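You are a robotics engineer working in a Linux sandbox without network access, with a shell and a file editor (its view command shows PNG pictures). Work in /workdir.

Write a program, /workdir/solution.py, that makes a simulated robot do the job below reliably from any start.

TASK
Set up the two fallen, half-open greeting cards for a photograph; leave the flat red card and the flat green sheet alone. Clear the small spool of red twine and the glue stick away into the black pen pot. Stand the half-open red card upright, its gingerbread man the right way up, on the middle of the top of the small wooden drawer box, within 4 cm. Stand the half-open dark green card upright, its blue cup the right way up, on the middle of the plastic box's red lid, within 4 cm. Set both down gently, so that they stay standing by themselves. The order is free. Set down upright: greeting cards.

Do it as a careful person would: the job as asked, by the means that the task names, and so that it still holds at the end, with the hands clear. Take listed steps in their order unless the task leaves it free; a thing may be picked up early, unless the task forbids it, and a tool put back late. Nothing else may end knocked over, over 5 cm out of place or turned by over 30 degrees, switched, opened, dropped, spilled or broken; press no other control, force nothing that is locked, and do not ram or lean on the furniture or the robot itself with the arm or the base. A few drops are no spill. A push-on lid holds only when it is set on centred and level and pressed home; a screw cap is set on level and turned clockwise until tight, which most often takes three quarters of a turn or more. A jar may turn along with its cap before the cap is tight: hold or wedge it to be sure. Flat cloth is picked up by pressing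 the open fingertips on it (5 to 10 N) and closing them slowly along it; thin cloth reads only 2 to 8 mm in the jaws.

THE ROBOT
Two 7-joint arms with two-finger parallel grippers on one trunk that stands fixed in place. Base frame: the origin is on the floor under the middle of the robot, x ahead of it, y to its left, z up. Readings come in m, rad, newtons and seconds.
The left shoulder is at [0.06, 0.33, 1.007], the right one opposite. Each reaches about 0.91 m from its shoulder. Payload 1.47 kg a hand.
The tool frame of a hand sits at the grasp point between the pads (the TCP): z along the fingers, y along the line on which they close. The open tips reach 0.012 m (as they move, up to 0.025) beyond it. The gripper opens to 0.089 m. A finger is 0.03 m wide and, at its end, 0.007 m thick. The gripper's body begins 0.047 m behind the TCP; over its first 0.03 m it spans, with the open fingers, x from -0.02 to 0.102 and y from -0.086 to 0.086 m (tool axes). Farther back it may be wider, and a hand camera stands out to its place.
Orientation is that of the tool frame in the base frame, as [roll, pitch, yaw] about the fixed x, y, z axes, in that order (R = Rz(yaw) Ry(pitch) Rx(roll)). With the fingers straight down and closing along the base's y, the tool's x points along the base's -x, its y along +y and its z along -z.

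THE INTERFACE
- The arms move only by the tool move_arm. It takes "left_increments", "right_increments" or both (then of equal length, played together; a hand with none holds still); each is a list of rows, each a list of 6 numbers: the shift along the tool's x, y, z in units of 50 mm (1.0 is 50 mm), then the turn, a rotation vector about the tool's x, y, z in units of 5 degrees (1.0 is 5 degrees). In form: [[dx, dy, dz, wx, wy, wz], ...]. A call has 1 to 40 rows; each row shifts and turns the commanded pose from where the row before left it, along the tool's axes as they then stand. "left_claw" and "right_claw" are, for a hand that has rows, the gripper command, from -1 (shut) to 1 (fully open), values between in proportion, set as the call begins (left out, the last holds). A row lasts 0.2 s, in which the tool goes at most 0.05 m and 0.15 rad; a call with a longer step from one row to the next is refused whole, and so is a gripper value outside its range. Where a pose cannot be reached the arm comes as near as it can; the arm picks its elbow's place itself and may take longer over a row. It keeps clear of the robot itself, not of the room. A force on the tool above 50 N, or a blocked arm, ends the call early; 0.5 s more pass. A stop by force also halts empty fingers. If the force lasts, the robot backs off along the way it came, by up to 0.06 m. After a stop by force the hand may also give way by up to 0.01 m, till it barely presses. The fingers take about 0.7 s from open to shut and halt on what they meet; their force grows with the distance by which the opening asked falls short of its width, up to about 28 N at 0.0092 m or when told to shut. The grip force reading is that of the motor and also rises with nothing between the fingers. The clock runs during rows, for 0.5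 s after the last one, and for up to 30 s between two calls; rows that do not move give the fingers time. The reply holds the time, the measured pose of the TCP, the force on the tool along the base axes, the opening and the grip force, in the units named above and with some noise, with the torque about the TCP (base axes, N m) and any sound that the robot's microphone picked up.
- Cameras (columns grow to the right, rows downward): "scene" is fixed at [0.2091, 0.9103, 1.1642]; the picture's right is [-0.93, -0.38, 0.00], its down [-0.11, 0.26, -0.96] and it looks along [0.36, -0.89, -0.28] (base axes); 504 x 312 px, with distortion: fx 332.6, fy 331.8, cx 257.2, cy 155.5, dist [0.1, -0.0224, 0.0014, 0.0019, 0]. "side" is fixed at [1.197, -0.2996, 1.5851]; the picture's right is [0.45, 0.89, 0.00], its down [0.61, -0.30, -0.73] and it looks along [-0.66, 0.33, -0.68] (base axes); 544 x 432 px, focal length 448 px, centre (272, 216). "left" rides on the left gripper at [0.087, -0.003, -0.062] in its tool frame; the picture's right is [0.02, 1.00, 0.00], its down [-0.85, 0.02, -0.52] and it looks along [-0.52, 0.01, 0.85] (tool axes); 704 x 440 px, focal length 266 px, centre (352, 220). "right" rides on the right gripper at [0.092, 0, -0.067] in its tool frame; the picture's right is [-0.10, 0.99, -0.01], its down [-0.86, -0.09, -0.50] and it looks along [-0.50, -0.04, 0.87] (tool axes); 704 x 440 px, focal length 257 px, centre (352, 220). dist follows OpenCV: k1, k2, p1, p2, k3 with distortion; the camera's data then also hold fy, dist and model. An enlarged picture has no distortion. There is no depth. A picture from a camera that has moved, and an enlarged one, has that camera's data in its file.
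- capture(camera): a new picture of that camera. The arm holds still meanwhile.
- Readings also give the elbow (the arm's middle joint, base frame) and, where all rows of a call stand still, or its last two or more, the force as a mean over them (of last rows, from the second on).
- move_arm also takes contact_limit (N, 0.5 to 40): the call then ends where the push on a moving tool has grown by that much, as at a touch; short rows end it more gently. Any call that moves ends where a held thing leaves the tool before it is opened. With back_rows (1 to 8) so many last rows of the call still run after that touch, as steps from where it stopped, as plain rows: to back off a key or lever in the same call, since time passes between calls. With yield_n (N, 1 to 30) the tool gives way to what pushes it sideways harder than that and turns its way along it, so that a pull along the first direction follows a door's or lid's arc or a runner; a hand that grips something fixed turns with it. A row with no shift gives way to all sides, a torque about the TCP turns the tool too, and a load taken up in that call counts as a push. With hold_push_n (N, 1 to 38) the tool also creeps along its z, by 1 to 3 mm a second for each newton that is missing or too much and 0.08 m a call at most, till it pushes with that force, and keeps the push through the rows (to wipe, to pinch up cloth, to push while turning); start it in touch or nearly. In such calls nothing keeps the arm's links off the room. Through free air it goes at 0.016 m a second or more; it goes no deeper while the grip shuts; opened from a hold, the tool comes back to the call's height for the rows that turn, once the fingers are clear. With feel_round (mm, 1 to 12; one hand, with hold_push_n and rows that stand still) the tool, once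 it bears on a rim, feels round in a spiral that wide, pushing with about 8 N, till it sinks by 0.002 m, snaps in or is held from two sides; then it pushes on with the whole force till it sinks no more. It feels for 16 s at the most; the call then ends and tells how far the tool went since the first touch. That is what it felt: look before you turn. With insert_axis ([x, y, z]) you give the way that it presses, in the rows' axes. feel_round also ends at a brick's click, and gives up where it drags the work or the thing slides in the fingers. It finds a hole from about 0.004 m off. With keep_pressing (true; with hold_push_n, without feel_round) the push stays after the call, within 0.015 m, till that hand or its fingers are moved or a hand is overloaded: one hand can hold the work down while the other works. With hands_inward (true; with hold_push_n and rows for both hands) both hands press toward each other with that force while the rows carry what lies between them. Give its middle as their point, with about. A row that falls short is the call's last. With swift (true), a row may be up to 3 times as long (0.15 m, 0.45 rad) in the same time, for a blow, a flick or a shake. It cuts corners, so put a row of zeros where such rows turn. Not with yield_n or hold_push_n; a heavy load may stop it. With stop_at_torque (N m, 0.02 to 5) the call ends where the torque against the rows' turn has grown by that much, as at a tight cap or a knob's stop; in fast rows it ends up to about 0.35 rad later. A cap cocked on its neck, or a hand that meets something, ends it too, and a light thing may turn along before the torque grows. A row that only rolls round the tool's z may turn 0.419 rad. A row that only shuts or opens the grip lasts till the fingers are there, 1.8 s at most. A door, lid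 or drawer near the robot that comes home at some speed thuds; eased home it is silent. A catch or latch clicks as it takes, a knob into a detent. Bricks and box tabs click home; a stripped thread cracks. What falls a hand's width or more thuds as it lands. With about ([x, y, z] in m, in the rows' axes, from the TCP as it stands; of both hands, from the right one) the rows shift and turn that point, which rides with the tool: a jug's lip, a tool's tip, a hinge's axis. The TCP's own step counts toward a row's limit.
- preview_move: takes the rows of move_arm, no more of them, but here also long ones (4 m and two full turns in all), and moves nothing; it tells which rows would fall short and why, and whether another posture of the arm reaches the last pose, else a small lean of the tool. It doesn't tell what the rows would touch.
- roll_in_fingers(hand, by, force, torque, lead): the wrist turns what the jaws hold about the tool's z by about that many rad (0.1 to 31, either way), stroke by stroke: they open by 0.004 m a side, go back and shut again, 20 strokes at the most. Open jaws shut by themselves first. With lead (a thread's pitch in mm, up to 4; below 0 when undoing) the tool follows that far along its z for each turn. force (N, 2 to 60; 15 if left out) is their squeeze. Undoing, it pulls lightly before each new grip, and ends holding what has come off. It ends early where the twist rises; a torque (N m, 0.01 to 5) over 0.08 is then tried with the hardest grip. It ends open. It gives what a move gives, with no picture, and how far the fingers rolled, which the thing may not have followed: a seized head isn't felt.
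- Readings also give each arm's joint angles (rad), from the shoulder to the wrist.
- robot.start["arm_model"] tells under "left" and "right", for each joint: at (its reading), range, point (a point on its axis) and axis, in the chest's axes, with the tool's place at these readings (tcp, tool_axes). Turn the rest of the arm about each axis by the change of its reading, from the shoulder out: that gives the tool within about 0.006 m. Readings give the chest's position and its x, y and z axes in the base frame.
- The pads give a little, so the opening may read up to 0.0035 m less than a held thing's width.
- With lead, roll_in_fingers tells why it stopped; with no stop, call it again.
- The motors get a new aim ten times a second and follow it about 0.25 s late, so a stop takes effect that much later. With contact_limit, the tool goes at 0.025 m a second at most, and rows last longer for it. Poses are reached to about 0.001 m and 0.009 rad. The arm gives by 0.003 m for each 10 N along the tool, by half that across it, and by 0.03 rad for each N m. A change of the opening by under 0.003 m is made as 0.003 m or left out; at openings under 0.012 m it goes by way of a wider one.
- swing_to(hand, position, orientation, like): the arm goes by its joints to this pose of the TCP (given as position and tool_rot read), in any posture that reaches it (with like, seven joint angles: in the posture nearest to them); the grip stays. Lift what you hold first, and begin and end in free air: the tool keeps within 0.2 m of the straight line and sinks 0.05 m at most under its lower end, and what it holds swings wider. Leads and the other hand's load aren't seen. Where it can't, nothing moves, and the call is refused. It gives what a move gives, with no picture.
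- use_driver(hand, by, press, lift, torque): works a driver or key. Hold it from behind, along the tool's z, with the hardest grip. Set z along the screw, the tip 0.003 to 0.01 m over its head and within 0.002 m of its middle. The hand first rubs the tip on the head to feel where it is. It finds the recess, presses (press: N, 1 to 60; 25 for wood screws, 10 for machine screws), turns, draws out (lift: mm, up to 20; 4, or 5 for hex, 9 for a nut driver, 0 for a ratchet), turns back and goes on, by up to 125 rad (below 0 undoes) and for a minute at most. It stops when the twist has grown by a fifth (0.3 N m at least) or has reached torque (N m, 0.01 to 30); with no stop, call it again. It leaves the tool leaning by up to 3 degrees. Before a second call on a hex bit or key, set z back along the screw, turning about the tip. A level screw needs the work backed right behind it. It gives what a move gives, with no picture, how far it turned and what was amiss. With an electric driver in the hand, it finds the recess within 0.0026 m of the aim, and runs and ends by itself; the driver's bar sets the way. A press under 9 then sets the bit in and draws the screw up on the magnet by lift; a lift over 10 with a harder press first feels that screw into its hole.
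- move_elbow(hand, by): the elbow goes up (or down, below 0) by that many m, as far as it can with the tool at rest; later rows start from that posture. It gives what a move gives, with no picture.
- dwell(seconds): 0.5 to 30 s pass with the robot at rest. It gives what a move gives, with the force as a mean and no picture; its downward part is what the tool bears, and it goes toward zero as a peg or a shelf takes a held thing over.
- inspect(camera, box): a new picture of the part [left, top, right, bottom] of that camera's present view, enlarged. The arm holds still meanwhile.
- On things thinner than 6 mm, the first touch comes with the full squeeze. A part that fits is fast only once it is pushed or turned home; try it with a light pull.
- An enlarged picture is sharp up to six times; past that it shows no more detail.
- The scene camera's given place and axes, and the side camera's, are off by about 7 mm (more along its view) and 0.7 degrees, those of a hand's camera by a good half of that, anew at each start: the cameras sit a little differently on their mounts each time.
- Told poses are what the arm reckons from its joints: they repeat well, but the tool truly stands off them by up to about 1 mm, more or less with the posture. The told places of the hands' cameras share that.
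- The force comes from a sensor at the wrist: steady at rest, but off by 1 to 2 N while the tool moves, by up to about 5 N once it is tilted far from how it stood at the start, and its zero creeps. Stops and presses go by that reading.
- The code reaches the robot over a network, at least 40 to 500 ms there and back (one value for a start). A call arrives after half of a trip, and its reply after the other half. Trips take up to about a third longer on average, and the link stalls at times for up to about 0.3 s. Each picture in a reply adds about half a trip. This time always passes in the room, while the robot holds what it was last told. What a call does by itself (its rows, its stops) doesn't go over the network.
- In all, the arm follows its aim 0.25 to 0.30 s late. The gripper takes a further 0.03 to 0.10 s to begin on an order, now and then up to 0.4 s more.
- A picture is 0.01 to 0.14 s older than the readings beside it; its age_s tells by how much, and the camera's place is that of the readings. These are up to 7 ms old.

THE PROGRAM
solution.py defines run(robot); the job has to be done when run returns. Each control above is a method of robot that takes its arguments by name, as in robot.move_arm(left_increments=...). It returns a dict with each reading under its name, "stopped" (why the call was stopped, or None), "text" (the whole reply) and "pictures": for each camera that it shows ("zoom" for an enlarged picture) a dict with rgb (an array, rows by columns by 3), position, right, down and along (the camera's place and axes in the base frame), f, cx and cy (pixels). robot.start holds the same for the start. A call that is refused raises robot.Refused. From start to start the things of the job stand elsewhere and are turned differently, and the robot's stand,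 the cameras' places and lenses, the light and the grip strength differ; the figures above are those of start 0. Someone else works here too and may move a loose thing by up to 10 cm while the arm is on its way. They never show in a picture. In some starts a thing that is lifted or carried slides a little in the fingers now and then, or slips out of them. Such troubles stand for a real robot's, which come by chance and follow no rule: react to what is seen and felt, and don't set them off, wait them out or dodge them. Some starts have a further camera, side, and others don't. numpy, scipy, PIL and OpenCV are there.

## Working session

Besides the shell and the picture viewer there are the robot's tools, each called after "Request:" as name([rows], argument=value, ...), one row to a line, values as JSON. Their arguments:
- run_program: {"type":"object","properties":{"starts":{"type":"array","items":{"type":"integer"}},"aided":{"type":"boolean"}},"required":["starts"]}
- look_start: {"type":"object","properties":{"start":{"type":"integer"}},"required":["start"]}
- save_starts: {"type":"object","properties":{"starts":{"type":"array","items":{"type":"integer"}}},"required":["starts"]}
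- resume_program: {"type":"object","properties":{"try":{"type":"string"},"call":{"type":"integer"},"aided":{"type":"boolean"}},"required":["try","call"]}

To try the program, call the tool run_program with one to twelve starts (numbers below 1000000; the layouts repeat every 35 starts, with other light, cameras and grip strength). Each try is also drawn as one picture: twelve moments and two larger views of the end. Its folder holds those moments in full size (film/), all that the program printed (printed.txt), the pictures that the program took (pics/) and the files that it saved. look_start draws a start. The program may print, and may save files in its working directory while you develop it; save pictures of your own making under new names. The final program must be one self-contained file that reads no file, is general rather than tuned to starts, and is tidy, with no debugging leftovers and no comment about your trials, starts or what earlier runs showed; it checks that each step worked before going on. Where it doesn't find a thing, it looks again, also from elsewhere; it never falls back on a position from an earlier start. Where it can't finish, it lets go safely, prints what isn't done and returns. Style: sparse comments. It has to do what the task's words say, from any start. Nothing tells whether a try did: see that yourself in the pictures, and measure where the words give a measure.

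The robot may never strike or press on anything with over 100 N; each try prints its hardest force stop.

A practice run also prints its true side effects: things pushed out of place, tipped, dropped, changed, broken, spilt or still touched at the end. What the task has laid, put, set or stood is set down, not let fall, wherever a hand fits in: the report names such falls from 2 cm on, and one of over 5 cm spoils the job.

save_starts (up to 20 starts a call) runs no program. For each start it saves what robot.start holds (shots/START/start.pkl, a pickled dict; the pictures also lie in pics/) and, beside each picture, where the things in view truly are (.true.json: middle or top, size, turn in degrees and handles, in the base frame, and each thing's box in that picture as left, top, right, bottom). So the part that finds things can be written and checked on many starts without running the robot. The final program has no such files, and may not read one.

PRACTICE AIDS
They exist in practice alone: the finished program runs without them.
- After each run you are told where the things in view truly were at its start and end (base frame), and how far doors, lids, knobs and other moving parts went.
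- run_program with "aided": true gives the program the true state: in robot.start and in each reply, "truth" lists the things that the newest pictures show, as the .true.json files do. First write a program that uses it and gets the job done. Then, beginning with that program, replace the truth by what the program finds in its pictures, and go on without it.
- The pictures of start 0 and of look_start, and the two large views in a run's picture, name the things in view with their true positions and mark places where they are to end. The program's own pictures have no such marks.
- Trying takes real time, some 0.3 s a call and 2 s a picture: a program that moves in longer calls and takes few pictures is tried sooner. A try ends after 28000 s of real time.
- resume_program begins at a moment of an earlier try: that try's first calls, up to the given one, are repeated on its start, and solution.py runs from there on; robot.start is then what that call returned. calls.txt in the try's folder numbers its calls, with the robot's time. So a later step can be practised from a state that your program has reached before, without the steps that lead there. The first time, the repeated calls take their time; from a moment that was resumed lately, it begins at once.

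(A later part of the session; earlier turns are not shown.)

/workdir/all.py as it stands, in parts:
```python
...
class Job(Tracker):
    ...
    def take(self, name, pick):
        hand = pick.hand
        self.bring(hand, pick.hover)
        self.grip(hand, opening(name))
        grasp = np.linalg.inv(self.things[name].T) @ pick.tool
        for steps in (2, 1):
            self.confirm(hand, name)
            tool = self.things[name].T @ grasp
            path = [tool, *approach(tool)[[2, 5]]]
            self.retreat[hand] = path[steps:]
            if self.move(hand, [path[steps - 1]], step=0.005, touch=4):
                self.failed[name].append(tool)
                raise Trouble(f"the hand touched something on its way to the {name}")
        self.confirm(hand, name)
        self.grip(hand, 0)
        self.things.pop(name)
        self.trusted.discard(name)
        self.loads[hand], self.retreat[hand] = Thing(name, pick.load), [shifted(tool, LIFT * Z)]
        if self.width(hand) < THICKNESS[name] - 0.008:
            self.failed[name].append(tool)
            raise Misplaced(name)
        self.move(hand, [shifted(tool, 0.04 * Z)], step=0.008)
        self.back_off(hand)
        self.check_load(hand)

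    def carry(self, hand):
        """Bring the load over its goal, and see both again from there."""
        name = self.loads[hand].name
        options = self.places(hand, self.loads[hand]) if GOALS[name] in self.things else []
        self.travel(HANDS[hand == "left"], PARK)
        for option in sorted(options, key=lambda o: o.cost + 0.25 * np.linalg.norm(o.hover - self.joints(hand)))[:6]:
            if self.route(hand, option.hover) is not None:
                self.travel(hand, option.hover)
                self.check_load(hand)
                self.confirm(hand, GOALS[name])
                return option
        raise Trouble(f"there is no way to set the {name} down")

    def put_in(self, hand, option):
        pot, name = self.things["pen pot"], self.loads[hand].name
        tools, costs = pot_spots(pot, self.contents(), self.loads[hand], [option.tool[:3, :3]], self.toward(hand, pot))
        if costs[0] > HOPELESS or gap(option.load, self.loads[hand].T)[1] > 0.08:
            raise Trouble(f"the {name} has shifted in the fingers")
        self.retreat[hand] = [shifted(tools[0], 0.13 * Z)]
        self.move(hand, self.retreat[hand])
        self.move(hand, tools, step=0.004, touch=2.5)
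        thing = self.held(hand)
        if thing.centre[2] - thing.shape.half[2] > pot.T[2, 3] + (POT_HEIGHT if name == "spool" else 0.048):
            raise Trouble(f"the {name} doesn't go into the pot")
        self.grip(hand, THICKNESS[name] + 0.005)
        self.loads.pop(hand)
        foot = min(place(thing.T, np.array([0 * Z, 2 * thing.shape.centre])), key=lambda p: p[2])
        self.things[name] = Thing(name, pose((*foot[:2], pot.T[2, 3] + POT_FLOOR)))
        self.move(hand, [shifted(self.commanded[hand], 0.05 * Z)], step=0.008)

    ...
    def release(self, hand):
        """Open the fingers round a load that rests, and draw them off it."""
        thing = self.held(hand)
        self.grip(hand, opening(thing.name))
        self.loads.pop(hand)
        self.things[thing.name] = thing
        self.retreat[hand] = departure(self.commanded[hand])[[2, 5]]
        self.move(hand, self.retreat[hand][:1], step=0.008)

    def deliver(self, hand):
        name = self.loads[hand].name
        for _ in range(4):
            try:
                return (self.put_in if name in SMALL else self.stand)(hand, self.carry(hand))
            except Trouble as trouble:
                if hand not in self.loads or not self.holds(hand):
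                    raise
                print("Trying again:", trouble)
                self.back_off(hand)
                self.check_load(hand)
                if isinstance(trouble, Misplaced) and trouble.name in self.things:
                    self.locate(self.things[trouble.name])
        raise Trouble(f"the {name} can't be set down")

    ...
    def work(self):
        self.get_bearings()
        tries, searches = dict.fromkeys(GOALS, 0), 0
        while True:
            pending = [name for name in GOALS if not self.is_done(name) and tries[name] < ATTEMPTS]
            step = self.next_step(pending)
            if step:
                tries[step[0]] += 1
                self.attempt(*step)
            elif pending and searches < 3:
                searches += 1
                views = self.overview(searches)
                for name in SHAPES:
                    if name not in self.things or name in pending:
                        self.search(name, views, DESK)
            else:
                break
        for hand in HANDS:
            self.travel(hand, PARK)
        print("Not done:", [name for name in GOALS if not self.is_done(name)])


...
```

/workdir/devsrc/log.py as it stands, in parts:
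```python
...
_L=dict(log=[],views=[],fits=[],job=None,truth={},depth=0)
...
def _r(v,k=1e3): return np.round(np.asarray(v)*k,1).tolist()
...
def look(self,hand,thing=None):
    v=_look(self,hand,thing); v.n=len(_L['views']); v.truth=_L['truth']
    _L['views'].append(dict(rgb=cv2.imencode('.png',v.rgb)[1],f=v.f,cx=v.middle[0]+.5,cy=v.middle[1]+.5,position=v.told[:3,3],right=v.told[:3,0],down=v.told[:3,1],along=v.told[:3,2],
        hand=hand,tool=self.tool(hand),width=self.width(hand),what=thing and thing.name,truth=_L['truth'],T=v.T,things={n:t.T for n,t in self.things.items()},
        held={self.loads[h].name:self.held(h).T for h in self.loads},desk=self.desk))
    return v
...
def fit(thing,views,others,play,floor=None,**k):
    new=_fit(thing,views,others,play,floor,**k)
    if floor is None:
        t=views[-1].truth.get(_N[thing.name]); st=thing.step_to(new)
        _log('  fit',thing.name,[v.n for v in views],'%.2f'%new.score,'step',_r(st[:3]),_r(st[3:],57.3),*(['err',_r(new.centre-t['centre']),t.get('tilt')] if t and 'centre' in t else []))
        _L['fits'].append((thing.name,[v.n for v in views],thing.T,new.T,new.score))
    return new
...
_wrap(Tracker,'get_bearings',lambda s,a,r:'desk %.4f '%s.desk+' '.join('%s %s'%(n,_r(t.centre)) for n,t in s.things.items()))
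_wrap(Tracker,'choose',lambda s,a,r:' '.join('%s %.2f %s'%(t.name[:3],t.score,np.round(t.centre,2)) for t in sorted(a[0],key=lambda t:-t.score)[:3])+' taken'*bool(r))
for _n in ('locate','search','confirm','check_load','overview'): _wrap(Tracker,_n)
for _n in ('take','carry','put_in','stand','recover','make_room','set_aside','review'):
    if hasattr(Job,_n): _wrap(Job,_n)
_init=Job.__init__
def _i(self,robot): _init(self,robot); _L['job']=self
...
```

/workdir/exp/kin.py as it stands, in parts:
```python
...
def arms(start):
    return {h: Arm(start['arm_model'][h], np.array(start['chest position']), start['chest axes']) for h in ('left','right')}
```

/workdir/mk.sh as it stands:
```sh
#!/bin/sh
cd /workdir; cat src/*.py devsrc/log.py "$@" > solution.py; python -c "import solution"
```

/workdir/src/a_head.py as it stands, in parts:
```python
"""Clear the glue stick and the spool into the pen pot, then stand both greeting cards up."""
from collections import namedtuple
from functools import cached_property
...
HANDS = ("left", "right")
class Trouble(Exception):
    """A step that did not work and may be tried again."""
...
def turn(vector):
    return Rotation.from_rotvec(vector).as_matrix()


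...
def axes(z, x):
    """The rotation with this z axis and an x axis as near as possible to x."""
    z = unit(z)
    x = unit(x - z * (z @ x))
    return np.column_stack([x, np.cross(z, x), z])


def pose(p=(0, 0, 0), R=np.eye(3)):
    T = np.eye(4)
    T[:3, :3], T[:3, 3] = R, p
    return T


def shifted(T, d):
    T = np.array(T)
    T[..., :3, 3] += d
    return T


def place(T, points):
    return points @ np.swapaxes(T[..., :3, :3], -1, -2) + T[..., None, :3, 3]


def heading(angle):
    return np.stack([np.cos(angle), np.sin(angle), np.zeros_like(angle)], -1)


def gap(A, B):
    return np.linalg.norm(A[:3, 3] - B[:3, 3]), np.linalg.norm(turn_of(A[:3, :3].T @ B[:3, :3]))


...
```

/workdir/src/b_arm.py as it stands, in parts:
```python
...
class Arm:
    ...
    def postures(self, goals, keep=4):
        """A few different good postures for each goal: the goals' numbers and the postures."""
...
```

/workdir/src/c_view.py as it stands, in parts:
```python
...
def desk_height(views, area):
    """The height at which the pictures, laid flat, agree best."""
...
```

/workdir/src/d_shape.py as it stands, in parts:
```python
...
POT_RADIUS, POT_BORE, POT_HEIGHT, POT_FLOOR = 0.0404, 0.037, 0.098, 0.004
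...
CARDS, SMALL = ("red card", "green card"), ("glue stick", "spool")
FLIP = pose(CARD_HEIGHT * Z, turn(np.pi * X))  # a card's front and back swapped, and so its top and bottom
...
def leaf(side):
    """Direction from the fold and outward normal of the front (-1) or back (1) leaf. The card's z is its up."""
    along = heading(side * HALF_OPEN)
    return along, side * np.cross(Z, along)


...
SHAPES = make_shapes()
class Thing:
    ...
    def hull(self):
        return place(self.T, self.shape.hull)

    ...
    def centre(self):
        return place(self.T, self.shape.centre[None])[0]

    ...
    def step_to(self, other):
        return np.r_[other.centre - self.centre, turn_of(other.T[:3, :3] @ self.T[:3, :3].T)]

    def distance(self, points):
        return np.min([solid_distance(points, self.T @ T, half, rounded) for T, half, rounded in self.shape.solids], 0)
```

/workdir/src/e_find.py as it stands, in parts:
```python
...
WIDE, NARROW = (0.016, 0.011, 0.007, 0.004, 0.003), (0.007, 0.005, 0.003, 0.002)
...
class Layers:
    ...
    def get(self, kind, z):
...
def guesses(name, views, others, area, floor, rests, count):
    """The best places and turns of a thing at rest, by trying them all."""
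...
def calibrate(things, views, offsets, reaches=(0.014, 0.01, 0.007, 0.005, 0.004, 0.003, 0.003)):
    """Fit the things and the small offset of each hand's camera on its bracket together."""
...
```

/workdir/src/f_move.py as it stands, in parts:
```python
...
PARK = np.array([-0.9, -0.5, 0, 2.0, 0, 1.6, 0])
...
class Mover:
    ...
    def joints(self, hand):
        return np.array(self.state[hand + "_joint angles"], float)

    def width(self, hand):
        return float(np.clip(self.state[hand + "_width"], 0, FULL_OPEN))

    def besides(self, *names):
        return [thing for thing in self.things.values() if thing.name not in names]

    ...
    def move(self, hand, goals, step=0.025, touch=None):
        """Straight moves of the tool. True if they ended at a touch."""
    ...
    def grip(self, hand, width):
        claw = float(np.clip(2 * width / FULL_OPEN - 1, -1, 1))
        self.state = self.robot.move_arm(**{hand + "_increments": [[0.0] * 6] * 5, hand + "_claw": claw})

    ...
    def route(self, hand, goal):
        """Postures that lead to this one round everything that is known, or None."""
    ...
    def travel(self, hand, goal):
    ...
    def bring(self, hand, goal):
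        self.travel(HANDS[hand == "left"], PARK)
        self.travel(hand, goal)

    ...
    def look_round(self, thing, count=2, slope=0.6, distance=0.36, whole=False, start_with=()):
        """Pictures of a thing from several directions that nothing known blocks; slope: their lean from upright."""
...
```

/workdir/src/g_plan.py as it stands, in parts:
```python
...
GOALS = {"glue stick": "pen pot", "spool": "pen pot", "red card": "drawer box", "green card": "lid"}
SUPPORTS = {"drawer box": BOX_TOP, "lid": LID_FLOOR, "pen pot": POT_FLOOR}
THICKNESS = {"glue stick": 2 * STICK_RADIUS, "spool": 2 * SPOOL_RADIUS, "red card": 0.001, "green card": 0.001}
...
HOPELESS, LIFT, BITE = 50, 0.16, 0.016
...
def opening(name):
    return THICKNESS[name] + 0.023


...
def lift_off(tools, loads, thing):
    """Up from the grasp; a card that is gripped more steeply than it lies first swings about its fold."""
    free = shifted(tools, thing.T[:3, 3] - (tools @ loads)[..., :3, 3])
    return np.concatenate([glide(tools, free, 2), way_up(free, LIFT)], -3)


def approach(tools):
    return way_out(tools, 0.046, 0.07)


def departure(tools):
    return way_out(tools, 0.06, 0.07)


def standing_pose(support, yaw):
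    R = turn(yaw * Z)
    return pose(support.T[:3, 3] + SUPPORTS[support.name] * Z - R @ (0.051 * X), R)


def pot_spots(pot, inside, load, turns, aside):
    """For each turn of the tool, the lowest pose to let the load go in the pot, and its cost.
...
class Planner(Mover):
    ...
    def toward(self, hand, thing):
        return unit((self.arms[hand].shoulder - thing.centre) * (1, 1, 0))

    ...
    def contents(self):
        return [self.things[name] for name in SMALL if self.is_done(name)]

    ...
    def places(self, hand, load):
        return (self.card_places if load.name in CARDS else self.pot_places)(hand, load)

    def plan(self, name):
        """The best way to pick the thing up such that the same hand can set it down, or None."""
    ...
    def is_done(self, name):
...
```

```bash
cd /workdir && cat > src/h_track.py <<'EOF'


# ---------------------------------------------------------------- keeping track of things

DESK = np.array([(0.0, -0.95), (1.0, 0.95)])
# The left camera's place, aim and picture-down heading for an overview; the right one mirrors them.
OVERVIEW = (((0.32, 0.50, 1.28), (0.42, 0.54), -170), ((0.62, 0.32, 1.25), (0.66, 0.28), 110),
            ((0.68, 0.02, 1.24), (0.68, 0.02), 150), ((0.36, 0.04, 1.22), (0.60, 0.04), 160),
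            ((0.44, 0.46, 1.20), (0.62, 0.22), -150), ((0.44, 0.18, 1.26), (0.52, 0.22), 60))
CONVINCING = {"lid": 0.42, "green card": 0.47, "red card": 0.47, "drawer box": 0.3, "pen pot": 0.48,
              "glue stick": 0.33, "spool": 0.29}


class Misplaced(Trouble):
    """A thing is not where it was thought to be."""

    def __init__(self, name):
        super().__init__(f"the {name} isn't where it should be")
        self.name = name


def likeliest(things):
    return max(things, key=lambda thing: thing.score, default=None)


class Tracker(Planner):
    def __init__(self, robot):
        super().__init__(robot)
        self.trusted = set()  # things that a second look has just found unmoved

    def overview(self, sway=0):
        views = []
        for hand, mirror in zip(HANDS, np.array([(1, 1, 1), (1, -1, 1)])):
            cameras = []
            for eye, aim, down in OVERVIEW:
                eye = (eye + 0.05 * sway * heading(2.4 * len(cameras))) * mirror
                along = np.array([*aim, 0.76]) * mirror - eye
                cameras.append(pose(eye, axes(along, np.cross(heading(np.radians(down)) * mirror, along))))
            for q in self.arms[hand].postures(np.array(cameras) @ np.linalg.inv(self.arms[hand].mount), 1)[1]:
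                with suppress(Trouble):
                    self.bring(hand, q)
                    views.append(self.look(hand))
        if not views:
            raise Trouble("no view of the desk")
        return views

    def note(self, thing):
        before = self.things.get(thing.name)
        self.trusted.discard(thing.name)
        if before and np.linalg.norm(thing.centre - before.centre) < 0.006:
            self.trusted.add(thing.name)
        elif before and thing.name == "pen pot":
            for inner in self.contents():
                inner.T = shifted(inner.T, thing.centre - before.centre)
        self.things[thing.name] = thing

    def spot(self, name, views, area, floor, any_way=False, doubt=0.002):
        """Likely poses of a thing that rests on this floor, whose height is in some doubt."""
        others, rests, small = self.besides(name), SHAPES[name].rests, name in SMALL
        tilt, found = 0.2 if name in CARDS else 0.01, []
        for guess in guesses(name, views, others, area, floor, rests if any_way else rests[:1], 8 if small else 5):
            thing = fit(guess, views, others, (0.02, 0.02, doubt, tilt, tilt, 0.3), floor, reaches=NARROW if small else WIDE)
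            thing.score *= np.exp(-0.5 * ((thing.hull[:, 2].min() - floor) / (0.008 + 1.2 * doubt)) ** 4)
            found.append(thing)
        return found

    def in_pot(self, thing):
        return thing.name in SMALL and "pen pot" in self.things and self.things["pen pot"].distance(thing.centre) < 0

    def refit(self, thing, views):
        """The thing near its believed pose; a card is turned over if its picture shows on the other leaf."""
        tilt = 0.1 if thing.name in CARDS or self.in_pot(thing) else 0.01
        others, play = self.besides(thing.name), (0.01, 0.01, 0.003, tilt, tilt, 0.2)
        seen = fit(thing, views, others, play, reaches=NARROW)
        if thing.name in CARDS:
            flipped = fit(Thing(thing.name, thing.T @ FLIP), views, others, play, reaches=NARROW)
            if flipped.score > 1.3 * seen.score:
                return flipped
        return seen

    def examine(self, thing):
        """Take the thing's pose from two new, close pictures. Gives them if they bear it out."""
        views = self.look_round(thing, slope=0.12 if self.in_pot(thing) else 0.6)
        seen = self.refit(thing, views)
        if seen.score < CONVINCING[thing.name]:
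            return []
        self.note(seen)
        return views

    def choose(self, name, found):
        """Take the first of the likely poses that a closer look bears out; else the thing counts as lost."""
        tried = []
        for thing in sorted(found, key=lambda thing: -thing.score):
            if thing.score < 0.6 * CONVINCING[name] or len(tried) == 3:
                break
            if all(np.linalg.norm(thing.centre - other.centre) > 0.01 for other in tried):
                tried.append(thing)
                with suppress(Trouble):
                    if views := self.examine(thing):
                        return views
        self.things.pop(name, None)
        return []

    def search(self, name, views, area, found=()):
        """Look for a thing at rest in any way, on the desk or on what stands there."""
        found = [*found, *self.spot(name, views, area, self.desk, True)]
        for base in self.besides():
            low, high = np.maximum(area[0], base.hull[:, :2].min(0)), np.minimum(area[1], base.hull[:, :2].max(0))
            if name in GOALS and base.name in SUPPORTS and (high - low > 0.02).all():
                found += self.spot(name, views, (low, high), base.T[2, 3] + SUPPORTS[base.name], True)
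        return self.choose(name, found)

    def get_bearings(self):
        """Find the desk, the cameras' offsets and the things."""
        views = self.overview()
        self.desk = desk_height(views, DESK)
        for doubt, names in ((0.01, [name for name in SHAPES if name not in SMALL]), (0.002, SHAPES)):
            self.things = {}
            for name in names:
                best = likeliest(self.spot(name, views, DESK, self.desk, doubt=doubt))
                if best and best.score > 0.6 * CONVINCING[name]:
                    self.things[name] = best
            if not self.things:
                raise Trouble("nothing is seen on the desk")
            calibrate(self.besides(), views, self.offsets)
            self.desk = np.median([thing.hull[:, 2].min() for thing in self.besides("pen pot") or self.besides()])
        close = []
        for name in SHAPES:
            close += self.choose(name, self.spot(name, views, DESK, self.desk)) or self.search(name, views, DESK)
        calibrate(self.besides(), views + close, self.offsets, reaches=(0.004, 0.003, 0.003))
        self.trusted.clear()

    def locate(self, ghost):
        """Look for a thing round the place where it was last known to be."""
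        views = self.look_round(ghost, count=3, distance=0.4, whole=True)
        self.search(ghost.name, views, ghost.centre[:2] + np.array([[-0.16], [0.16]]), [self.refit(ghost, views)])

    def review(self, thing):
        """Look how a thing stands now, and for it if it isn't there."""
        if thing.name in SUPPORTS or not self.examine(thing):
            put_away = thing.name in SMALL and self.is_done(thing.name)
            self.locate(thing)
            if put_away:  # deep in the pot it may be out of sight
                self.things.setdefault(thing.name, thing)

    def look_over(self):
        """Look at the cards and what things were put on or in, and closer at any that seems out of place."""
        views = self.overview()
        for thing in self.besides(*SMALL):
            if self.refit(thing, views).score < CONVINCING[thing.name]:
                self.review(thing)

    def confirm(self, hand, name):
        """One picture from where the hand is, to correct a thing's place a little."""
        thing, view = self.things[name], self.look(hand, self.things[name])
        others = self.besides(name) + ([self.held(hand)] if hand in self.loads else [])
        seen = fit(thing, [view], others, (0.006, 0.006, 0.0005, 0.005, 0.005, 0.08), reaches=NARROW)
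        if seen.support > CONVINCING[name] and np.abs(seen.hull - thing.hull).max() < 0.009:
            self.things[name] = seen
        elif name not in self.trusted:
            raise Misplaced(name)

    def holds(self, hand):
        return self.width(hand) > max(0.0003, THICKNESS[self.loads[hand].name] - 0.008)

    def check_load(self, hand):
        """See that the hand still holds its load, and how it sits in the fingers now."""
        name, tool = self.loads[hand].name, self.tool(hand)
        if name in SMALL and not self.holds(hand):
            raise Misplaced(name)
        views, frame = [self.look(hand, self.held(hand))], tool[:3, :3]
        if name in SMALL:
            seen = fit(self.held(hand), views, [], (0.004, 0.0005, 0.006, 0.005, 0.1, 0.005), frame=frame, reaches=NARROW)
        else:
            seen = likeliest(fit(Thing(name, tool @ pose(R=turn(swing * Y)) @ self.loads[hand].T), views, [],
                                 (0.012, 0.001, 0.012, 0.02, 0.15, 0.02), frame=frame)
                             for swing in (0, 0.12, -0.12, 0.25, -0.25, 0.4, -0.4))
        if seen.support > 0.9 * CONVINCING[name]:
            self.loads[hand] = Thing(name, np.linalg.inv(tool) @ seen.T)
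        elif not self.holds(hand):
            raise Misplaced(name)
EOF
cat > src/i_job.py <<'EOF'


# ---------------------------------------------------------------- the job

ATTEMPTS, SEARCHES, ROUNDS = 7, 3, 45


class Job(Tracker):
    def __init__(self, robot):
        super().__init__(robot)
        self.retreat = {}  # for a hand that is down among the things: the poses that lead out again
        self.attempts, self.searches, self.checked = dict.fromkeys(GOALS, 0), 0, False

    def back_off(self, hand):
        self.move(hand, self.retreat.pop(hand, []))

    def take(self, name, pick):
        hand, grasp = pick.hand, np.linalg.inv(self.things[name].T) @ pick.tool
        self.bring(hand, pick.hover)
        self.grip(hand, opening(name))
        for stage in (1, 0):
            self.confirm(hand, name)
            tool = self.things[name].T @ grasp
            path = [tool, *approach(tool)[[2, 5]]]
            self.retreat[hand] = path[stage + 1:]
            if self.move(hand, [path[stage]], step=0.005, touch=4):
                self.failed[name].append(tool)
                raise Trouble(f"the hand touched something on its way to the {name}")
        self.confirm(hand, name)
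        self.grip(hand, 0)
        lift = lift_off(tool, pick.load, self.things.pop(name))
        self.loads[hand], self.retreat[hand] = Thing(name, pick.load), lift[-1:]
        self.trusted.clear()
        if name in SMALL and not self.holds(hand):
            self.failed[name].append(tool)
            raise Misplaced(name)
        self.move(hand, lift[1:3], step=0.008)
        self.back_off(hand)
        self.check_load(hand)

    def carry(self, hand):
        """Bring the load over its goal, and see both again from there."""
        name = self.loads[hand].name
        options = self.places(hand, self.loads[hand]) if GOALS[name] in self.things else []
        self.travel(HANDS[hand == "left"], PARK)
        for option in sorted(options, key=lambda o: o.cost + 0.25 * np.linalg.norm(o.hover - self.joints(hand)))[:6]:
            if self.route(hand, option.hover) is not None:
                self.travel(hand, option.hover)
                self.check_load(hand)
                self.confirm(hand, GOALS[name])
                return option
        raise Trouble(f"there is no way to set the {name} down")

    def put_in(self, hand, option):
        pot, load = self.things["pen pot"], self.loads[hand]
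        tools, costs = pot_spots(pot, self.contents(), load, [option.tool[:3, :3]], self.toward(hand, pot))
        if costs[0] > HOPELESS or gap(option.load, load.T)[1] > 0.08:
            raise Trouble(f"the {load.name} has shifted in the fingers")
        self.retreat[hand] = [shifted(tools[0], 0.13 * Z)]
        self.move(hand, self.retreat[hand])
        self.move(hand, tools, step=0.004, touch=2.5)
        foot = min(place(self.held(hand).T, np.array([0 * Z, 2 * load.shape.centre])), key=lambda p: p[2])
        if foot[2] > pot.T[2, 3] + (POT_HEIGHT if load.name == "spool" else 0.048):
            raise Trouble(f"the {load.name} doesn't go into the pot")
        self.grip(hand, THICKNESS[load.name] + 0.005)
        del self.loads[hand]
        self.things[load.name] = Thing(load.name, pose((*foot[:2], pot.T[2, 3] + POT_FLOOR)))
        self.move(hand, [shifted(self.commanded[hand], 0.05 * Z)], step=0.008)

    def stand(self, hand, option):
        name, planned = self.loads[hand].name, option.tool @ option.load
        card = standing_pose(self.things[GOALS[name]], np.arctan2(planned[1, 0], planned[0, 0]))

        def above(*heights):
            tool = card @ np.linalg.inv(self.loads[hand].T)
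            if gap(tool, option.tool)[1] > 0.25:
                raise Trouble(f"the {name} has shifted in the fingers")
            return [shifted(tool, height * Z) for height in heights]

        self.retreat[hand] = above(0.07)
        self.move(hand, self.retreat[hand], step=0.01)
        if not self.move(hand, above(0.025), step=0.005, touch=3):
            self.check_load(hand)
            if not (self.move(hand, above(0.025, 0.008), step=0.003, touch=3)
                    or self.move(hand, above(-0.012), step=0.0005, touch=1.5)):
                raise Misplaced(GOALS[name])
        self.check_load(hand)
        held = self.held(hand)
        if held.hull[:, 2].min() > card[2, 3] + 0.008 or held.T[2, 2] < np.cos(0.07):
            raise Trouble(f"the {name} doesn't rest on its lower edges")
        self.release(hand)

    def release(self, hand):
        """Open the fingers round a load that rests, and draw them off it."""
        thing = self.held(hand)
        self.grip(hand, opening(thing.name))
        del self.loads[hand]
        self.things[thing.name] = thing
        self.retreat[hand] = departure(self.commanded[hand])[[2, 5]]
        self.move(hand, self.retreat[hand][:1], step=0.008)

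    def deliver(self, hand):
        name = self.loads[hand].name
        for _ in range(4):
            try:
                return (self.put_in if name in SMALL else self.stand)(hand, self.carry(hand))
            except Trouble as trouble:
                if hand not in self.loads or not self.holds(hand):
                    raise
                print("Trying again:", trouble)
                self.back_off(hand)
                self.check_load(hand)
                if isinstance(trouble, Misplaced) and trouble.name in self.things:
                    self.review(self.things[trouble.name])
        raise Trouble(f"the {name} can't be set down")

    def let_go(self, hand):
        """Lower the load until it rests on whatever is below it."""
        drop = self.held(hand).hull[:, 2].min() - self.desk + 0.004
        self.move(hand, [shifted(self.commanded[hand], -drop * Z)], step=0.004, touch=2.5)
        self.release(hand)

    def attempt(self, name, pick):
        hand, ghost = pick.hand, self.things[name]
        try:
            self.take(name, pick)
            self.deliver(hand)
        except Trouble as trouble:
            print("Trying again:", trouble)
            if hand in self.loads and self.holds(hand):
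                self.back_off(hand)
                self.bring(hand, pick.last)
                self.let_go(hand)
            elif hand in self.loads:
                ghost = Thing(name, shifted(ghost.T, (self.held(hand).centre - ghost.centre) * (1, 1, 0)))
                del self.loads[hand]
        self.back_off(hand)
        self.review(self.things.get(name, ghost))

    def advance(self):
        """Do the next thing that needs doing. False once there is none."""
        pending = [name for name in GOALS if not self.is_done(name) and self.attempts[name] < ATTEMPTS]
        for name in sorted((name for name in pending if {name, GOALS[name]} <= set(self.things)), key=self.is_covered):
            if pick := self.plan(name):
                self.attempts[name] += 1
                self.checked = False
                self.attempt(name, pick)
                return True
        if pending and self.searches < SEARCHES:
            self.searches += 1
            views = self.overview(self.searches)
            for name in SHAPES:
                if name in pending or name not in self.things:
                    self.search(name, views, DESK)
        elif not self.checked:
            self.checked = True
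            self.look_over()
        else:
            return False
        return True

    def free_hands(self):
        for hand in HANDS:
            if hand in self.loads and not self.holds(hand):
                del self.loads[hand]
            with suppress(Trouble):
                if hand in self.loads:
                    self.let_go(hand)
                self.back_off(hand)

    def work(self):
        for _ in range(ROUNDS):
            try:
                if not self.things:
                    self.get_bearings()
                if not self.advance():
                    break
            except Trouble as trouble:
                print("Trying again:", trouble)
                self.free_hands()
        for hand in HANDS:
            with suppress(Trouble):
                self.travel(hand, PARK)
        left = [f"the {name} isn't {'in' if name in SMALL else 'standing on'} the {goal}"
                for name, goal in GOALS.items() if not self.is_done(name)]
        print("Not done: " + "; ".join(left) if left else "All done.")


def run(robot):
    Job(robot).work()
EOF
sed -i 's/^from collections import namedtuple/from collections import namedtuple\nfrom contextlib import suppress/' src/a_head.py
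python - <<'EOF'
s=open('devsrc/log.py').read()
s=s.replace("sorted(a[0],key=lambda t:-t.score)","sorted(a[1],key=lambda t:-t.score)")
s=s.replace("'%.2f'%new.score,'step'","'%.2f/%.2f'%(new.support,new.score),'step'")
s=s.replace("('take','carry','put_in','stand','recover','make_room','set_aside','review')","('take','carry','put_in','stand','let_go','review','look_over','free_hands')")
s=s.replace("""    if floor is None:
        t=""","""    if floor is None and not (_L.get('quiet')):
        t=""")
s=s.replace("_init=Job.__init__","""_cl=Tracker.check_load
def _cl2(self,hand):
    b=self.held(hand); n0=len(_L['fits']); k0=len(_L['log'])
    try: _cl(self,hand)
    finally:
        F=_L['fits'][n0:]
        if len(F)>1:
            k=int(np.argmax([f[4] for f in F])); del _L['fits'][n0:]; _L['fits'].append(F[k])
            lines=_L['log'][k0:]; fl=[l for l in lines if ' fit ' in l]; del _L['log'][k0:]
            st=b.step_to(Thing(b.name,F[k][3])); _L['log']+=[l for l in lines if ' fit ' not in l]+[fl[k]+' #%d slid %s %s'%(k,_r(st[:3]),_r(st[3:],57.3))]
Tracker.check_load=_cl2
_init=Job.__init__""")
open('devsrc/log.py','w').write(s)
EOF
python --version; ./mk.sh && python t11.py 2>&1 | cut -c1-220
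```

```text
Python 3.13.15
 0  | glu l 0.7 2s t14/5 l8 fall0 [-20   4] | spo l 2.6 3s t0/14 l14 fall72 [16  4] | red r 1.6 1s a38 d0 s1 yaw-140 | gre r 1.3 0s a38 d0 s1 yaw-89
 1  | glu l 1.6 1s t42/46 l4 fall0 [19 -6] | spo l 3.2 1s t27/42 l14 fall84 [-4 16] | red l 7.4 0s a5 d38 s1 yaw95 | gre r 1.3 0s a37 d0 s1 yaw-92
 2  | glu l 1.0 2s t27/19 l8 fall0 [-20   4] | spo l 2.5 3s t14/27 l14 fall59 [16 -3] | red r 2.2 1s a50 d18 s1 yaw-140 | gre r 1.3 1s a38 d0 s1 yaw-89
 3  | glu l 0.8 2s t27/19 l8 fall0 [-20   4] | spo l 2.7 4s t14/27 l14 fall66 [ 13 -10] | red r 2.7 0s a50 d0 s1 yaw-158 | gre r 1.3 1s a37 d0 s1 yaw-85
 4  | glu l 1.3 2s t27/36 l8 fall0 [ 13 -15] | spo l 3.5 2s t14/42 l27 fall81 [ 6 15] | red l 2.2 1s a37 d0 s1 yaw126 | gre r 1.7 1s a38 d0 s1 yaw108
 5  | glu l 0.9 2s t14/5 l8 fall0 [-20  -3] | spo l 2.4 4s t14/14 l0 fall43 [10  0] | red l 1.9 1s a37 d0 s1 yaw-120 | gre r 10.4 0s a22 d28 s1 yaw147
 6  | glu l 0.8 2s t27/19 l8 fall0 [-17   4] | spo l 2.5 4s t14/28 l14 fall66 [16  3] | red r 1.9 1s a37 d9 s1 yaw-126 | gre r 1.3 1s a38 d0 s1 yaw-101
 7  | glu l 0.8 2s t28/19 l8 fall0 [-20  -4] | spo l 2.4 3s t14/28 l14 fall58 [16  3] | red r 3.0 0s a50 d0 s1 yaw-137 | gre r 1.3 0s a37 d0 s1 yaw-86
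 8  | glu l 0.9 2s t27/19 l8 fall0 [-20   4] | spo l 2.3 4s t14/27 l14 fall46 [16 -3] | red r 1.5 1s a38 d9 s1 yaw-134 | gre r 1.3 0s a37 d0 s1 yaw-92
 9  | glu r 0.6 2s t28/19 l8 fall0 [-17   1] | spo r 2.6 5s t14/27 l13 fall68 [16 -3] | red r 3.0 0s a50 d0 s1 yaw-149 | gre r 1.3 1s a38 d0 s1 yaw-89
10  | glu l 0.6 2s t14/5 l8 fall0 [-19   5] | spo l 2.4 4s t14/27 l13 fall64 [14 -6] | red r 2.1 1s a38 d0 s1 yaw-133 | gre r 1.3 0s a38 d0 s1 yaw-95
11  | glu l 0.9 2s t28/19 l8 fall0 [-16  12] | spo l 2.5 4s t14/27 l13 fall64 [16 -3] | red r 1.4 1s a38 d0 s1 yaw-117 | gre r 1.3 0s a38 d0 s1 yaw-105
12  | glu l 0.6 2s t14/5 l8 fall0 [-20   4] | spo l 2.2 3s t14/14 l0 fall43 [10 -3] | red r 1.9 1s a38 d0 s1 yaw-133 | gre r 1.3 0s a37 d0 s1 yaw-85
13  | glu l 1.0 2s t27/36 l8 fall0 [ 12 -16] | spo l 2.8 3s t14/28 l14 fall82 [-14   8] | red r 3.0 0s a50 d0 s1 yaw-138 | gre r 1.3 0s a38 d0 s1 yaw-81
14  | glu l 0.6 3s t14/5 l8 fall0 [-20   4] | spo l 2.2 4s t14/14 l0 fall43 [10 -3] | red l 2.7 1s a50 d0 s1 yaw162 | gre r 1.3 0s a38 d0 s1 yaw-83
15  | glu l 0.6 2s t27/19 l8 fall0 [-16  12] | spo l 2.5 4s t14/27 l14 fall62 [16 -3] | red r 1.4 1s a38 d0 s1 yaw-125 | gre r 1.3 0s a38 d0 s1 yaw-104
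16  | glu l 0.5 2s t14/5 l8 fall0 [-19   5] | spo l 2.4 4s t14/27 l14 fall64 [14 -6] | red l 2.9 0s a50 d0 s1 yaw160 | gre r 1.3 0s a38 d0 s1 yaw-83
17  | glu l 1.2 2s t42/33 l8 fall0 [-14  -5] | spo l 2.9 2s t14/42 l28 fall71 [20  2] | red r 3.6 0s a50 d0 s1 yaw-133 | gre r 1.3 1s a38 d0 s1 yaw-78
18  | glu l 0.8 2s t28/19 l8 fall0 [-17   1] | spo l 2.6 3s t14/28 l14 fall69 [16  4] | red r 2.6 1s a50 d0 s1 yaw-146 | gre r 1.3 0s a38 d0 s1 yaw-88
19  | glu l 0.7 3s t14/5 l8 fall0 [-19   5] | spo l 2.6 4s t27/28 l0 fall60 [12  3] | red l 7.1 0s a5 d38 s1 yaw81 | gre r 1.3 0s a37 d0 s1 yaw-80
20  | glu l 1.3 2s t42/33 l8 fall0 [-14  -5] | spo l 2.9 2s t14/27 l13 fall76 [16  2] | red r 1.4 1s a38 d0 s1 yaw-128 | gre r 1.3 0s a38 d0 s1 yaw-96
21  | glu l 1.0 2s t27/19 l8 fall0 [-17   4] | spo l 2.7 3s t14/27 l14 fall65 [16 -3] | red r 1.6 1s a38 d9 s1 yaw-129 | gre r 1.3 0s a38 d0 s1 yaw-109
22  | glu l 0.8 2s t28/19 l8 fall0 [-16  12] | spo l 2.5 3s t14/27 l14 fall66 [16 -3] | red r 1.7 1s a38 d9 s1 yaw-135 | gre r 1.3 0s a38 d0 s1 yaw-95
23  | glu l 0.7 2s t14/5 l8 fall0 [-20   4] | spo l 2.4 4s t14/27 l13 fall58 [16 -3] | red l 2.8 0s a50 d9 s1 yaw171 | gre r 1.3 1s a37 d0 s1 yaw-71
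24  | glu l 0.8 2s t27/19 l8 fall0 [-17   4] | spo l 2.5 3s t14/27 l13 fall66 [16  3] | red r 1.4 1s a38 d0 s1 yaw-139 | gre r 1.3 0s a38 d0 s1 yaw-113
25  | glu l 1.0 2s t27/19 l8 fall0 [-17   4] | spo l 2.7 3s t14/28 l14 fall66 [16  3] | red r 1.8 1s a38 d9 s1 yaw-135 | gre r 1.3 0s a38 d0 s1 yaw-105
26  | glu r 1.2 1s t42/46 l4 fall0 [16 12] | spo l 2.9 2s t14/27 l14 fall81 [-14  -9] | red l 7.1 0s a5 d38 s1 yaw98 | gre r 1.3 1s a38 d0 s1 yaw-79
27  | glu l 0.7 2s t27/19 l8 fall0 [-17   8] | spo l 2.8 4s t27/27 l0 fall50 [10 -5] | red r 3.3 0s a50 d0 s1 yaw-152 | gre r 1.3 0s a37 d0 s1 yaw-86
28  | glu l 0.6 2s t27/19 l8 fall0 [-12  16] | spo l 2.6 5s t14/27 l14 fall70 [14 -9] | red l 2.5 0s a50 d9 s1 yaw135 | gre r 1.3 1s a37 d0 s1 yaw-85
29  | glu l 1.2 2s t42/33 l8 fall0 [-10  11] | spo l 2.9 3s t14/28 l14 fall82 [-11  11] | red r 1.9 1s a37 d9 s1 yaw-141 | gre r 1.3 0s a38 d0 s1 yaw-109
30  | glu r 0.3 2s t14/5 l8 fall0 [-20   3] | spo r 2.6 3s t27/27 l0 fall60 [10 -8] | red r 4.8 0s a38 d18 s1 yaw-161 | gre r 1.3 1s a37 d0 s1 yaw-129
31  | glu l 1.1 2s t28/23 l4 fall0 [-11   4] | spo r 2.8 3s t0/27 l27 fall80 [-13   3] | red r 3.1 0s a50 d0 s1 yaw-144 | gre r 1.4 0s a38 d0 s1 yaw-74
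32  | glu l 0.7 2s t14/5 l8 fall0 [-19  -5] | spo l 2.2 4s t14/14 l0 fall43 [10  3] | red r 1.4 1s a38 d0 s1 yaw-125 | gre r 1.3 1s a38 d0 s1 yaw-96
33  | glu l 1.2 2s t42/33 l8 fall0 [-10  10] | spo l 3.2 2s t14/42 l27 fall78 [ 12 -16] | red r 1.3 1s a37 d9 s1 yaw-141 | gre r 1.3 0s a38 d0 s1 yaw-106
34  | glu l 0.5 3s t14/5 l8 fall0 [-19   5] | spo l 2.6 5s t14/27 l13 fall61 [16  3] | red r 1.3 1s a38 d9 s1 yaw-144 | gre r 1.3 1s a37 d0 s1 yaw-86
```

Request:
run_program(starts=[1,3,5,6,7,8], aided=true)

```text
start 1: the program ran to its end; ended at 398 s after 254 calls; force stops 0; side effects: none; picture: runs/019_start1/film.png
truly, at the start (base frame, m): twine spool middle [0.662, 0.026, 0.774], turned -96.0 degrees; pen pot middle [0.869, 0.045, 0.814], turned 7.0 degrees; glue stick middle [0.529, 0.031, 0.807], turned -6.0 degrees; gingerbread greeting card middle [0.589, -0.027, 0.804], turned -81.0 degrees; small drawer box middle [0.774, -0.228, 0.822], turned -85.0 degrees; cocoa thank-you card middle [0.505, -0.438, 0.787], turned -72.0 degrees; lid middle [0.544, -0.193, 0.818], turned -92.0 degrees
truly, at the end (base frame, m): twine spool middle [0.852, 0.055, 0.785], turned -37.0 degrees; pen pot middle [0.869, 0.045, 0.814], turned 7.0 degrees; glue stick middle [0.892, 0.041, 0.817], turned -20.0 degrees; gingerbread greeting card middle [0.778, -0.241, 0.96], turned -145.0 degrees; small drawer box middle [0.774, -0.228, 0.822], turned -85.0 degrees; cocoa thank-you card middle [0.556, -0.203, 0.896], turned -108.0 degrees; lid middle [0.544, -0.193, 0.818], turned -92.0 degrees
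truly, parts that move: buttons drawer slides from 0 (shut) to 95 (open) mm: 0 at the start, 0 to 0 on the way, 0 at the end; foam drawer slides from 0 (shut) to 95 (open) mm: 0 at the start, 0 to 0 on the way, 0 at the end; bells drawer slides from 0 (shut) to 95 (open) mm: 0 at the start, 0 to 0 on the way, 0 at the end; pull tab slides from 0 (shut) to 12 (open) mm: 0 at the start, 0 to 0 on the way, 0 at the end; twine drawer slides from 0 (shut) to 95 (open) mm: 0 at the start, 0 to 0 on the way, 0 at the end; spare drawer slides from 0 (shut) to 95 (open) mm: 0 at the start, 0 to 0 on the way, 0 at the end; gems drawer slides from 0 (shut) to 95 (open) mm: 0 at the start, 0 to 0 on the way, 0 at the end; blending foam slides from 0 (shut) to 5 (open) mm: -0 at the start, -0 to -0 on the way, -0 at the end
Trying again: the drawer box isn't where it should be
All done.

start 3: the program ran to its end; ended at 366 s after 211 calls; force stops 0; side effects: none; picture: runs/019_start3/film.png
truly, at the start (base frame, m): twine spool middle [0.654, 0.193, 0.773], turned -85.0 degrees; pen pot middle [0.777, 0.182, 0.812], turned -10.0 degrees; glue stick middle [0.494, 0.251, 0.805], turned -156.0 degrees; gingerbread greeting card middle [0.545, 0.149, 0.785], turned -61.0 degrees; small drawer box middle [0.83, -0.022, 0.821], turned -83.0 degrees; cocoa thank-you card middle [0.596, -0.294, 0.785], turned -60.0 degrees; lid middle [0.588, -0.051, 0.816], turned -85.0 degrees
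truly, at the end (base frame, m): twine spool middle [0.791, 0.183, 0.783], turned -134.0 degrees; pen pot middle [0.78, 0.182, 0.812], turned -8.0 degrees; glue stick middle [0.763, 0.186, 0.816], turned -162.0 degrees; gingerbread greeting card middle [0.829, -0.036, 0.959], turned -174.0 degrees; small drawer box middle [0.83, -0.022, 0.821], turned -83.0 degrees; cocoa thank-you card middle [0.6, -0.057, 0.895], turned -100.0 degrees; lid middle [0.588, -0.051, 0.816], turned -85.0 degrees
truly, parts that move: pull tab slides from 0 (shut) to 12 (open) mm: 0 at the start, 0 to 0 on the way, 0 at the end; buttons drawer slides from 0 (shut) to 95 (open) mm: 0 at the start, 0 to 0 on the way, 0 at the end; bells drawer slides from 0 (shut) to 95 (open) mm: 0 at the start, 0 to 0 on the way, 0 at the end; twine drawer slides from 0 (shut) to 95 (open) mm: 0 at the start, 0 to 0 on the way, 0 at the end; foam drawer slides from 0 (shut) to 95 (open) mm: 0 at the start, 0 to 0 on the way, 0 at the end; gems drawer slides from 0 (shut) to 95 (open) mm: 0 at the start, 0 to 0 on the way, 0 at the end; spare drawer slides from 0 (shut) to 95 (open) mm: 0 at the start, 0 to 0 on the way, 0 at the end; heat tool switch slides from 0 (shut) to 8 (open) mm: 0 at the start, 0 to 0 on the way, 0 at the end
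All done.

start 5: the program ran to its end; ended at 502 s after 310 calls; force stops 0; side effects: none; picture: runs/019_start5/film.png
truly, at the start (base frame, m): twine spool middle [0.457, 0.487, 0.77], turned -52.0 degrees; pen pot middle [0.59, 0.685, 0.81], turned -110.0 degrees; glue stick middle [0.131, 0.552, 0.803], turned 123.0 degrees; gingerbread greeting card middle [0.39, 0.392, 0.782], turned -29.0 degrees; small drawer box middle [0.721, 0.395, 0.818], turned -45.0 degrees; cocoa thank-you card middle [0.672, 0.047, 0.782], turned -27.0 degrees; lid middle [0.54, 0.267, 0.813], turned -48.0 degrees; buttons drawer middle [0.648, 0.455, 0.839], slid to 0.0 (shut 0.0, open 0.095); scrap box middle [0.54, 0.267, 0.784], turned -48.0 degrees; foam drawer middle [0.648, 0.455, 0.778], slid to 0.0 (shut 0.0, open 0.095); bells drawer middle [0.714, 0.388, 0.839], slid to 0.0 (shut 0.0, open 0.095)
truly, at the end (base frame, m): twine spool middle [0.613, 0.698, 0.781], turned 66.0 degrees; pen pot middle [0.609, 0.696, 0.81], turned -106.0 degrees; glue stick middle [0.551, 0.794, 0.809], turned -162.0 degrees; gingerbread greeting card middle [0.728, 0.381, 0.956], turned -136.0 degrees; small drawer box middle [0.721, 0.395, 0.818], turned -45.0 degrees; cocoa thank-you card middle [0.533, 0.263, 0.894], turned 133.0 degrees; lid middle [0.54, 0.267, 0.814], turned -48.0 degrees
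truly, parts that move: buttons drawer slides from 0 (shut) to 95 (open) mm: 0 at the start, 0 to 0 on the way, 0 at the end; foam drawer slides from 0 (shut) to 95 (open) mm: 0 at the start, 0 to 0 on the way, 0 at the end; bells drawer slides from 0 (shut) to 95 (open) mm: 0 at the start, 0 to 0 on the way, 0 at the end; twine drawer slides from 0 (shut) to 95 (open) mm: 0 at the start, 0 to 0 on the way, 0 at the end; gems drawer slides from 0 (shut) to 95 (open) mm: 0 at the start, 0 to 0 on the way, 0 at the end; spare drawer slides from 0 (shut) to 95 (open) mm: 0 at the start, 0 to 0 on the way, 0 at the end; pull tab slides from 0 (shut) to 12 (open) mm: 0 at the start, 0 to 0 on the way, 0 at the end; blending foam slides from 0 (shut) to 5 (open) mm: -0 at the start, -0 to -0 on the way, -0 at the end
Trying again: the pen pot isn't where it should be
Trying again: there is no way to set the spool down
Trying again: the pen pot isn't where it should be
Trying again: there is no way to set the spool down
Trying again: the spool can't be set down
Trying again: the pen pot isn't where it should be
Trying again: there is no way to set the spool down
Trying again: the right arm fell short
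Trying again: the right arm fell short
All done.

start 6: the program ran to its end; ended at 405 s after 222 calls; force stops 0; side effects: none; picture: runs/019_start6/film.png
truly, at the start (base frame, m): twine spool middle [0.615, 0.094, 0.775], turned -91.0 degrees; pen pot middle [0.782, 0.134, 0.815], turned -155.0 degrees; glue stick middle [0.562, 0.193, 0.808], turned -68.0 degrees; gingerbread greeting card middle [0.503, 0.062, 0.788], turned -68.0 degrees; small drawer box middle [0.762, -0.144, 0.823], turned -82.0 degrees; cocoa thank-you card middle [0.505, -0.384, 0.788], turned -66.0 degrees; lid middle [0.523, -0.138, 0.819], turned -101.0 degrees; scrap box middle [0.523, -0.138, 0.79], turned -101.0 degrees
truly, at the end (base frame, m): twine spool middle [0.795, 0.14, 0.786], turned -99.0 degrees; pen pot middle [0.784, 0.137, 0.815], turned -151.0 degrees; glue stick middle [0.765, 0.14, 0.818], turned -74.0 degrees; gingerbread greeting card middle [0.767, -0.159, 0.961], turned -143.0 degrees; small drawer box middle [0.762, -0.144, 0.823], turned -82.0 degrees; cocoa thank-you card middle [0.533, -0.149, 0.898], turned -117.0 degrees; lid middle [0.523, -0.138, 0.819], turned -101.0 degrees
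truly, parts that move: pull tab slides from 0 (shut) to 12 (open) mm: 0 at the start, 0 to 0 on the way, 0 at the end; buttons drawer slides from 0 (shut) to 95 (open) mm: 0 at the start, 0 to 0 on the way, 0 at the end; bells drawer slides from 0 (shut) to 95 (open) mm: 0 at the start, 0 to 0 on the way, 0 at the end; foam drawer slides from 0 (shut) to 95 (open) mm: 0 at the start, 0 to 0 on the way, 0 at the end; gems drawer slides from 0 (shut) to 95 (open) mm: 0 at the start, 0 to 0 on the way, 0 at the end; twine drawer slides from 0 (shut) to 95 (open) mm: 0 at the start, 0 to 0 on the way, 0 at the end; spare drawer slides from 0 (shut) to 95 (open) mm: 0 at the start, 0 to 0 on the way, 0 at the end; blending foam slides from 0 (shut) to 5 (open) mm: -0 at the start, -0 to -0 on the way, -0 at the end
Trying again: the red card isn't where it should be
All done.

start 7: the program ran to its end; ended at 430 s after 223 calls; force stops 0; side effects: none; picture: runs/019_start7/film.png
truly, at the start (base frame, m): twine spool middle [0.638, 0.092, 0.78], turned -92.0 degrees; pen pot middle [0.757, 0.098, 0.819], turned 111.0 degrees; glue stick middle [0.553, 0.295, 0.812], turned -85.0 degrees; gingerbread greeting card middle [0.524, 0.063, 0.792], turned -69.0 degrees; small drawer box middle [0.775, -0.141, 0.828], turned -92.0 degrees; cocoa thank-you card middle [0.516, -0.383, 0.792], turned -68.0 degrees; lid middle [0.541, -0.131, 0.823], turned -86.0 degrees; scrap box middle [0.541, -0.131, 0.794], turned -86.0 degrees
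truly, at the end (base frame, m): twine spool middle [0.771, 0.102, 0.79], turned -106.0 degrees; pen pot middle [0.757, 0.098, 0.819], turned 111.0 degrees; glue stick middle [0.736, 0.094, 0.823], turned -135.0 degrees; gingerbread greeting card middle [0.779, -0.156, 0.966], turned -153.0 degrees; small drawer box middle [0.775, -0.141, 0.828], turned -92.0 degrees; cocoa thank-you card middle [0.553, -0.138, 0.902], turned -101.0 degrees; lid middle [0.541, -0.131, 0.823], turned -86.0 degrees
truly, parts that move: buttons drawer slides from 0 (shut) to 95 (open) mm: 0 at the start, 0 to 0 on the way, 0 at the end; bells drawer slides from 0 (shut) to 95 (open) mm: 0 at the start, 0 to 0 on the way, 0 at the end; foam drawer slides from 0 (shut) to 95 (open) mm: 0 at the start, 0 to 0 on the way, 0 at the end; gems drawer slides from 0 (shut) to 95 (open) mm: 0 at the start, 0 to 0 on the way, 0 at the end; twine drawer slides from 0 (shut) to 95 (open) mm: 0 at the start, 0 to 0 on the way, 0 at the end; spare drawer slides from 0 (shut) to 95 (open) mm: 0 at the start, 0 to 0 on the way, 0 at the end; heat tool switch slides from 0 (shut) to 8 (open) mm: 0 at the start, 0 to 0 on the way, 0 at the end; pull tab slides from 0 (shut) to 12 (open) mm: 0 at the start, 0 to 0 on the way, 0 at the end
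Trying again: the lid isn't where it should be
All done.

start 8: the program ran to its end; ended at 319 s after 195 calls; force stops 0; side effects: none; picture: runs/019_start8/film.png
truly, at the start (base frame, m): twine spool middle [0.606, 0.178, 0.776], turned -89.0 degrees; pen pot middle [0.775, 0.198, 0.815], turned 112.0 degrees; glue stick middle [0.431, 0.38, 0.808], turned 17.0 degrees; gingerbread greeting card middle [0.495, 0.143, 0.788], turned -66.0 degrees; small drawer box middle [0.759, -0.049, 0.824], turned -89.0 degrees; cocoa thank-you card middle [0.512, -0.303, 0.788], turned -64.0 degrees; lid middle [0.539, -0.053, 0.819], turned -93.0 degrees; scrap box middle [0.539, -0.053, 0.79], turned -93.0 degrees
truly, at the end (base frame, m): twine spool middle [0.787, 0.205, 0.786], turned -98.0 degrees; pen pot middle [0.776, 0.199, 0.815], turned 110.0 degrees; glue stick middle [0.758, 0.192, 0.819], turned -25.0 degrees; gingerbread greeting card middle [0.761, -0.065, 0.962], turned -149.0 degrees; small drawer box middle [0.759, -0.049, 0.824], turned -89.0 degrees; cocoa thank-you card middle [0.552, -0.063, 0.898], turned -108.0 degrees; lid middle [0.539, -0.053, 0.819], turned -93.0 degrees
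truly, parts that move: pull tab slides from 0 (shut) to 12 (open) mm: 0 at the start, 0 to 0 on the way, 0 at the end; buttons drawer slides from 0 (shut) to 95 (open) mm: 0 at the start, 0 to 0 on the way, 0 at the end; bells drawer slides from 0 (shut) to 95 (open) mm: 0 at the start, 0 to 0 on the way, 0 at the end; twine drawer slides from 0 (shut) to 95 (open) mm: 0 at the start, 0 to 0 on the way, 0 at the end; foam drawer slides from 0 (shut) to 95 (open) mm: 0 at the start, 0 to 0 on the way, 0 at the end; gems drawer slides from 0 (shut) to 95 (open) mm: 0 at the start, 0 to 0 on the way, 0 at the end; spare drawer slides from 0 (shut) to 95 (open) mm: 0 at the start, 0 to 0 on the way, 0 at the end; heat tool switch slides from 0 (shut) to 8 (open) mm: 0 at the start, 0 to 0 on the way, 0 at the end
All done.
```

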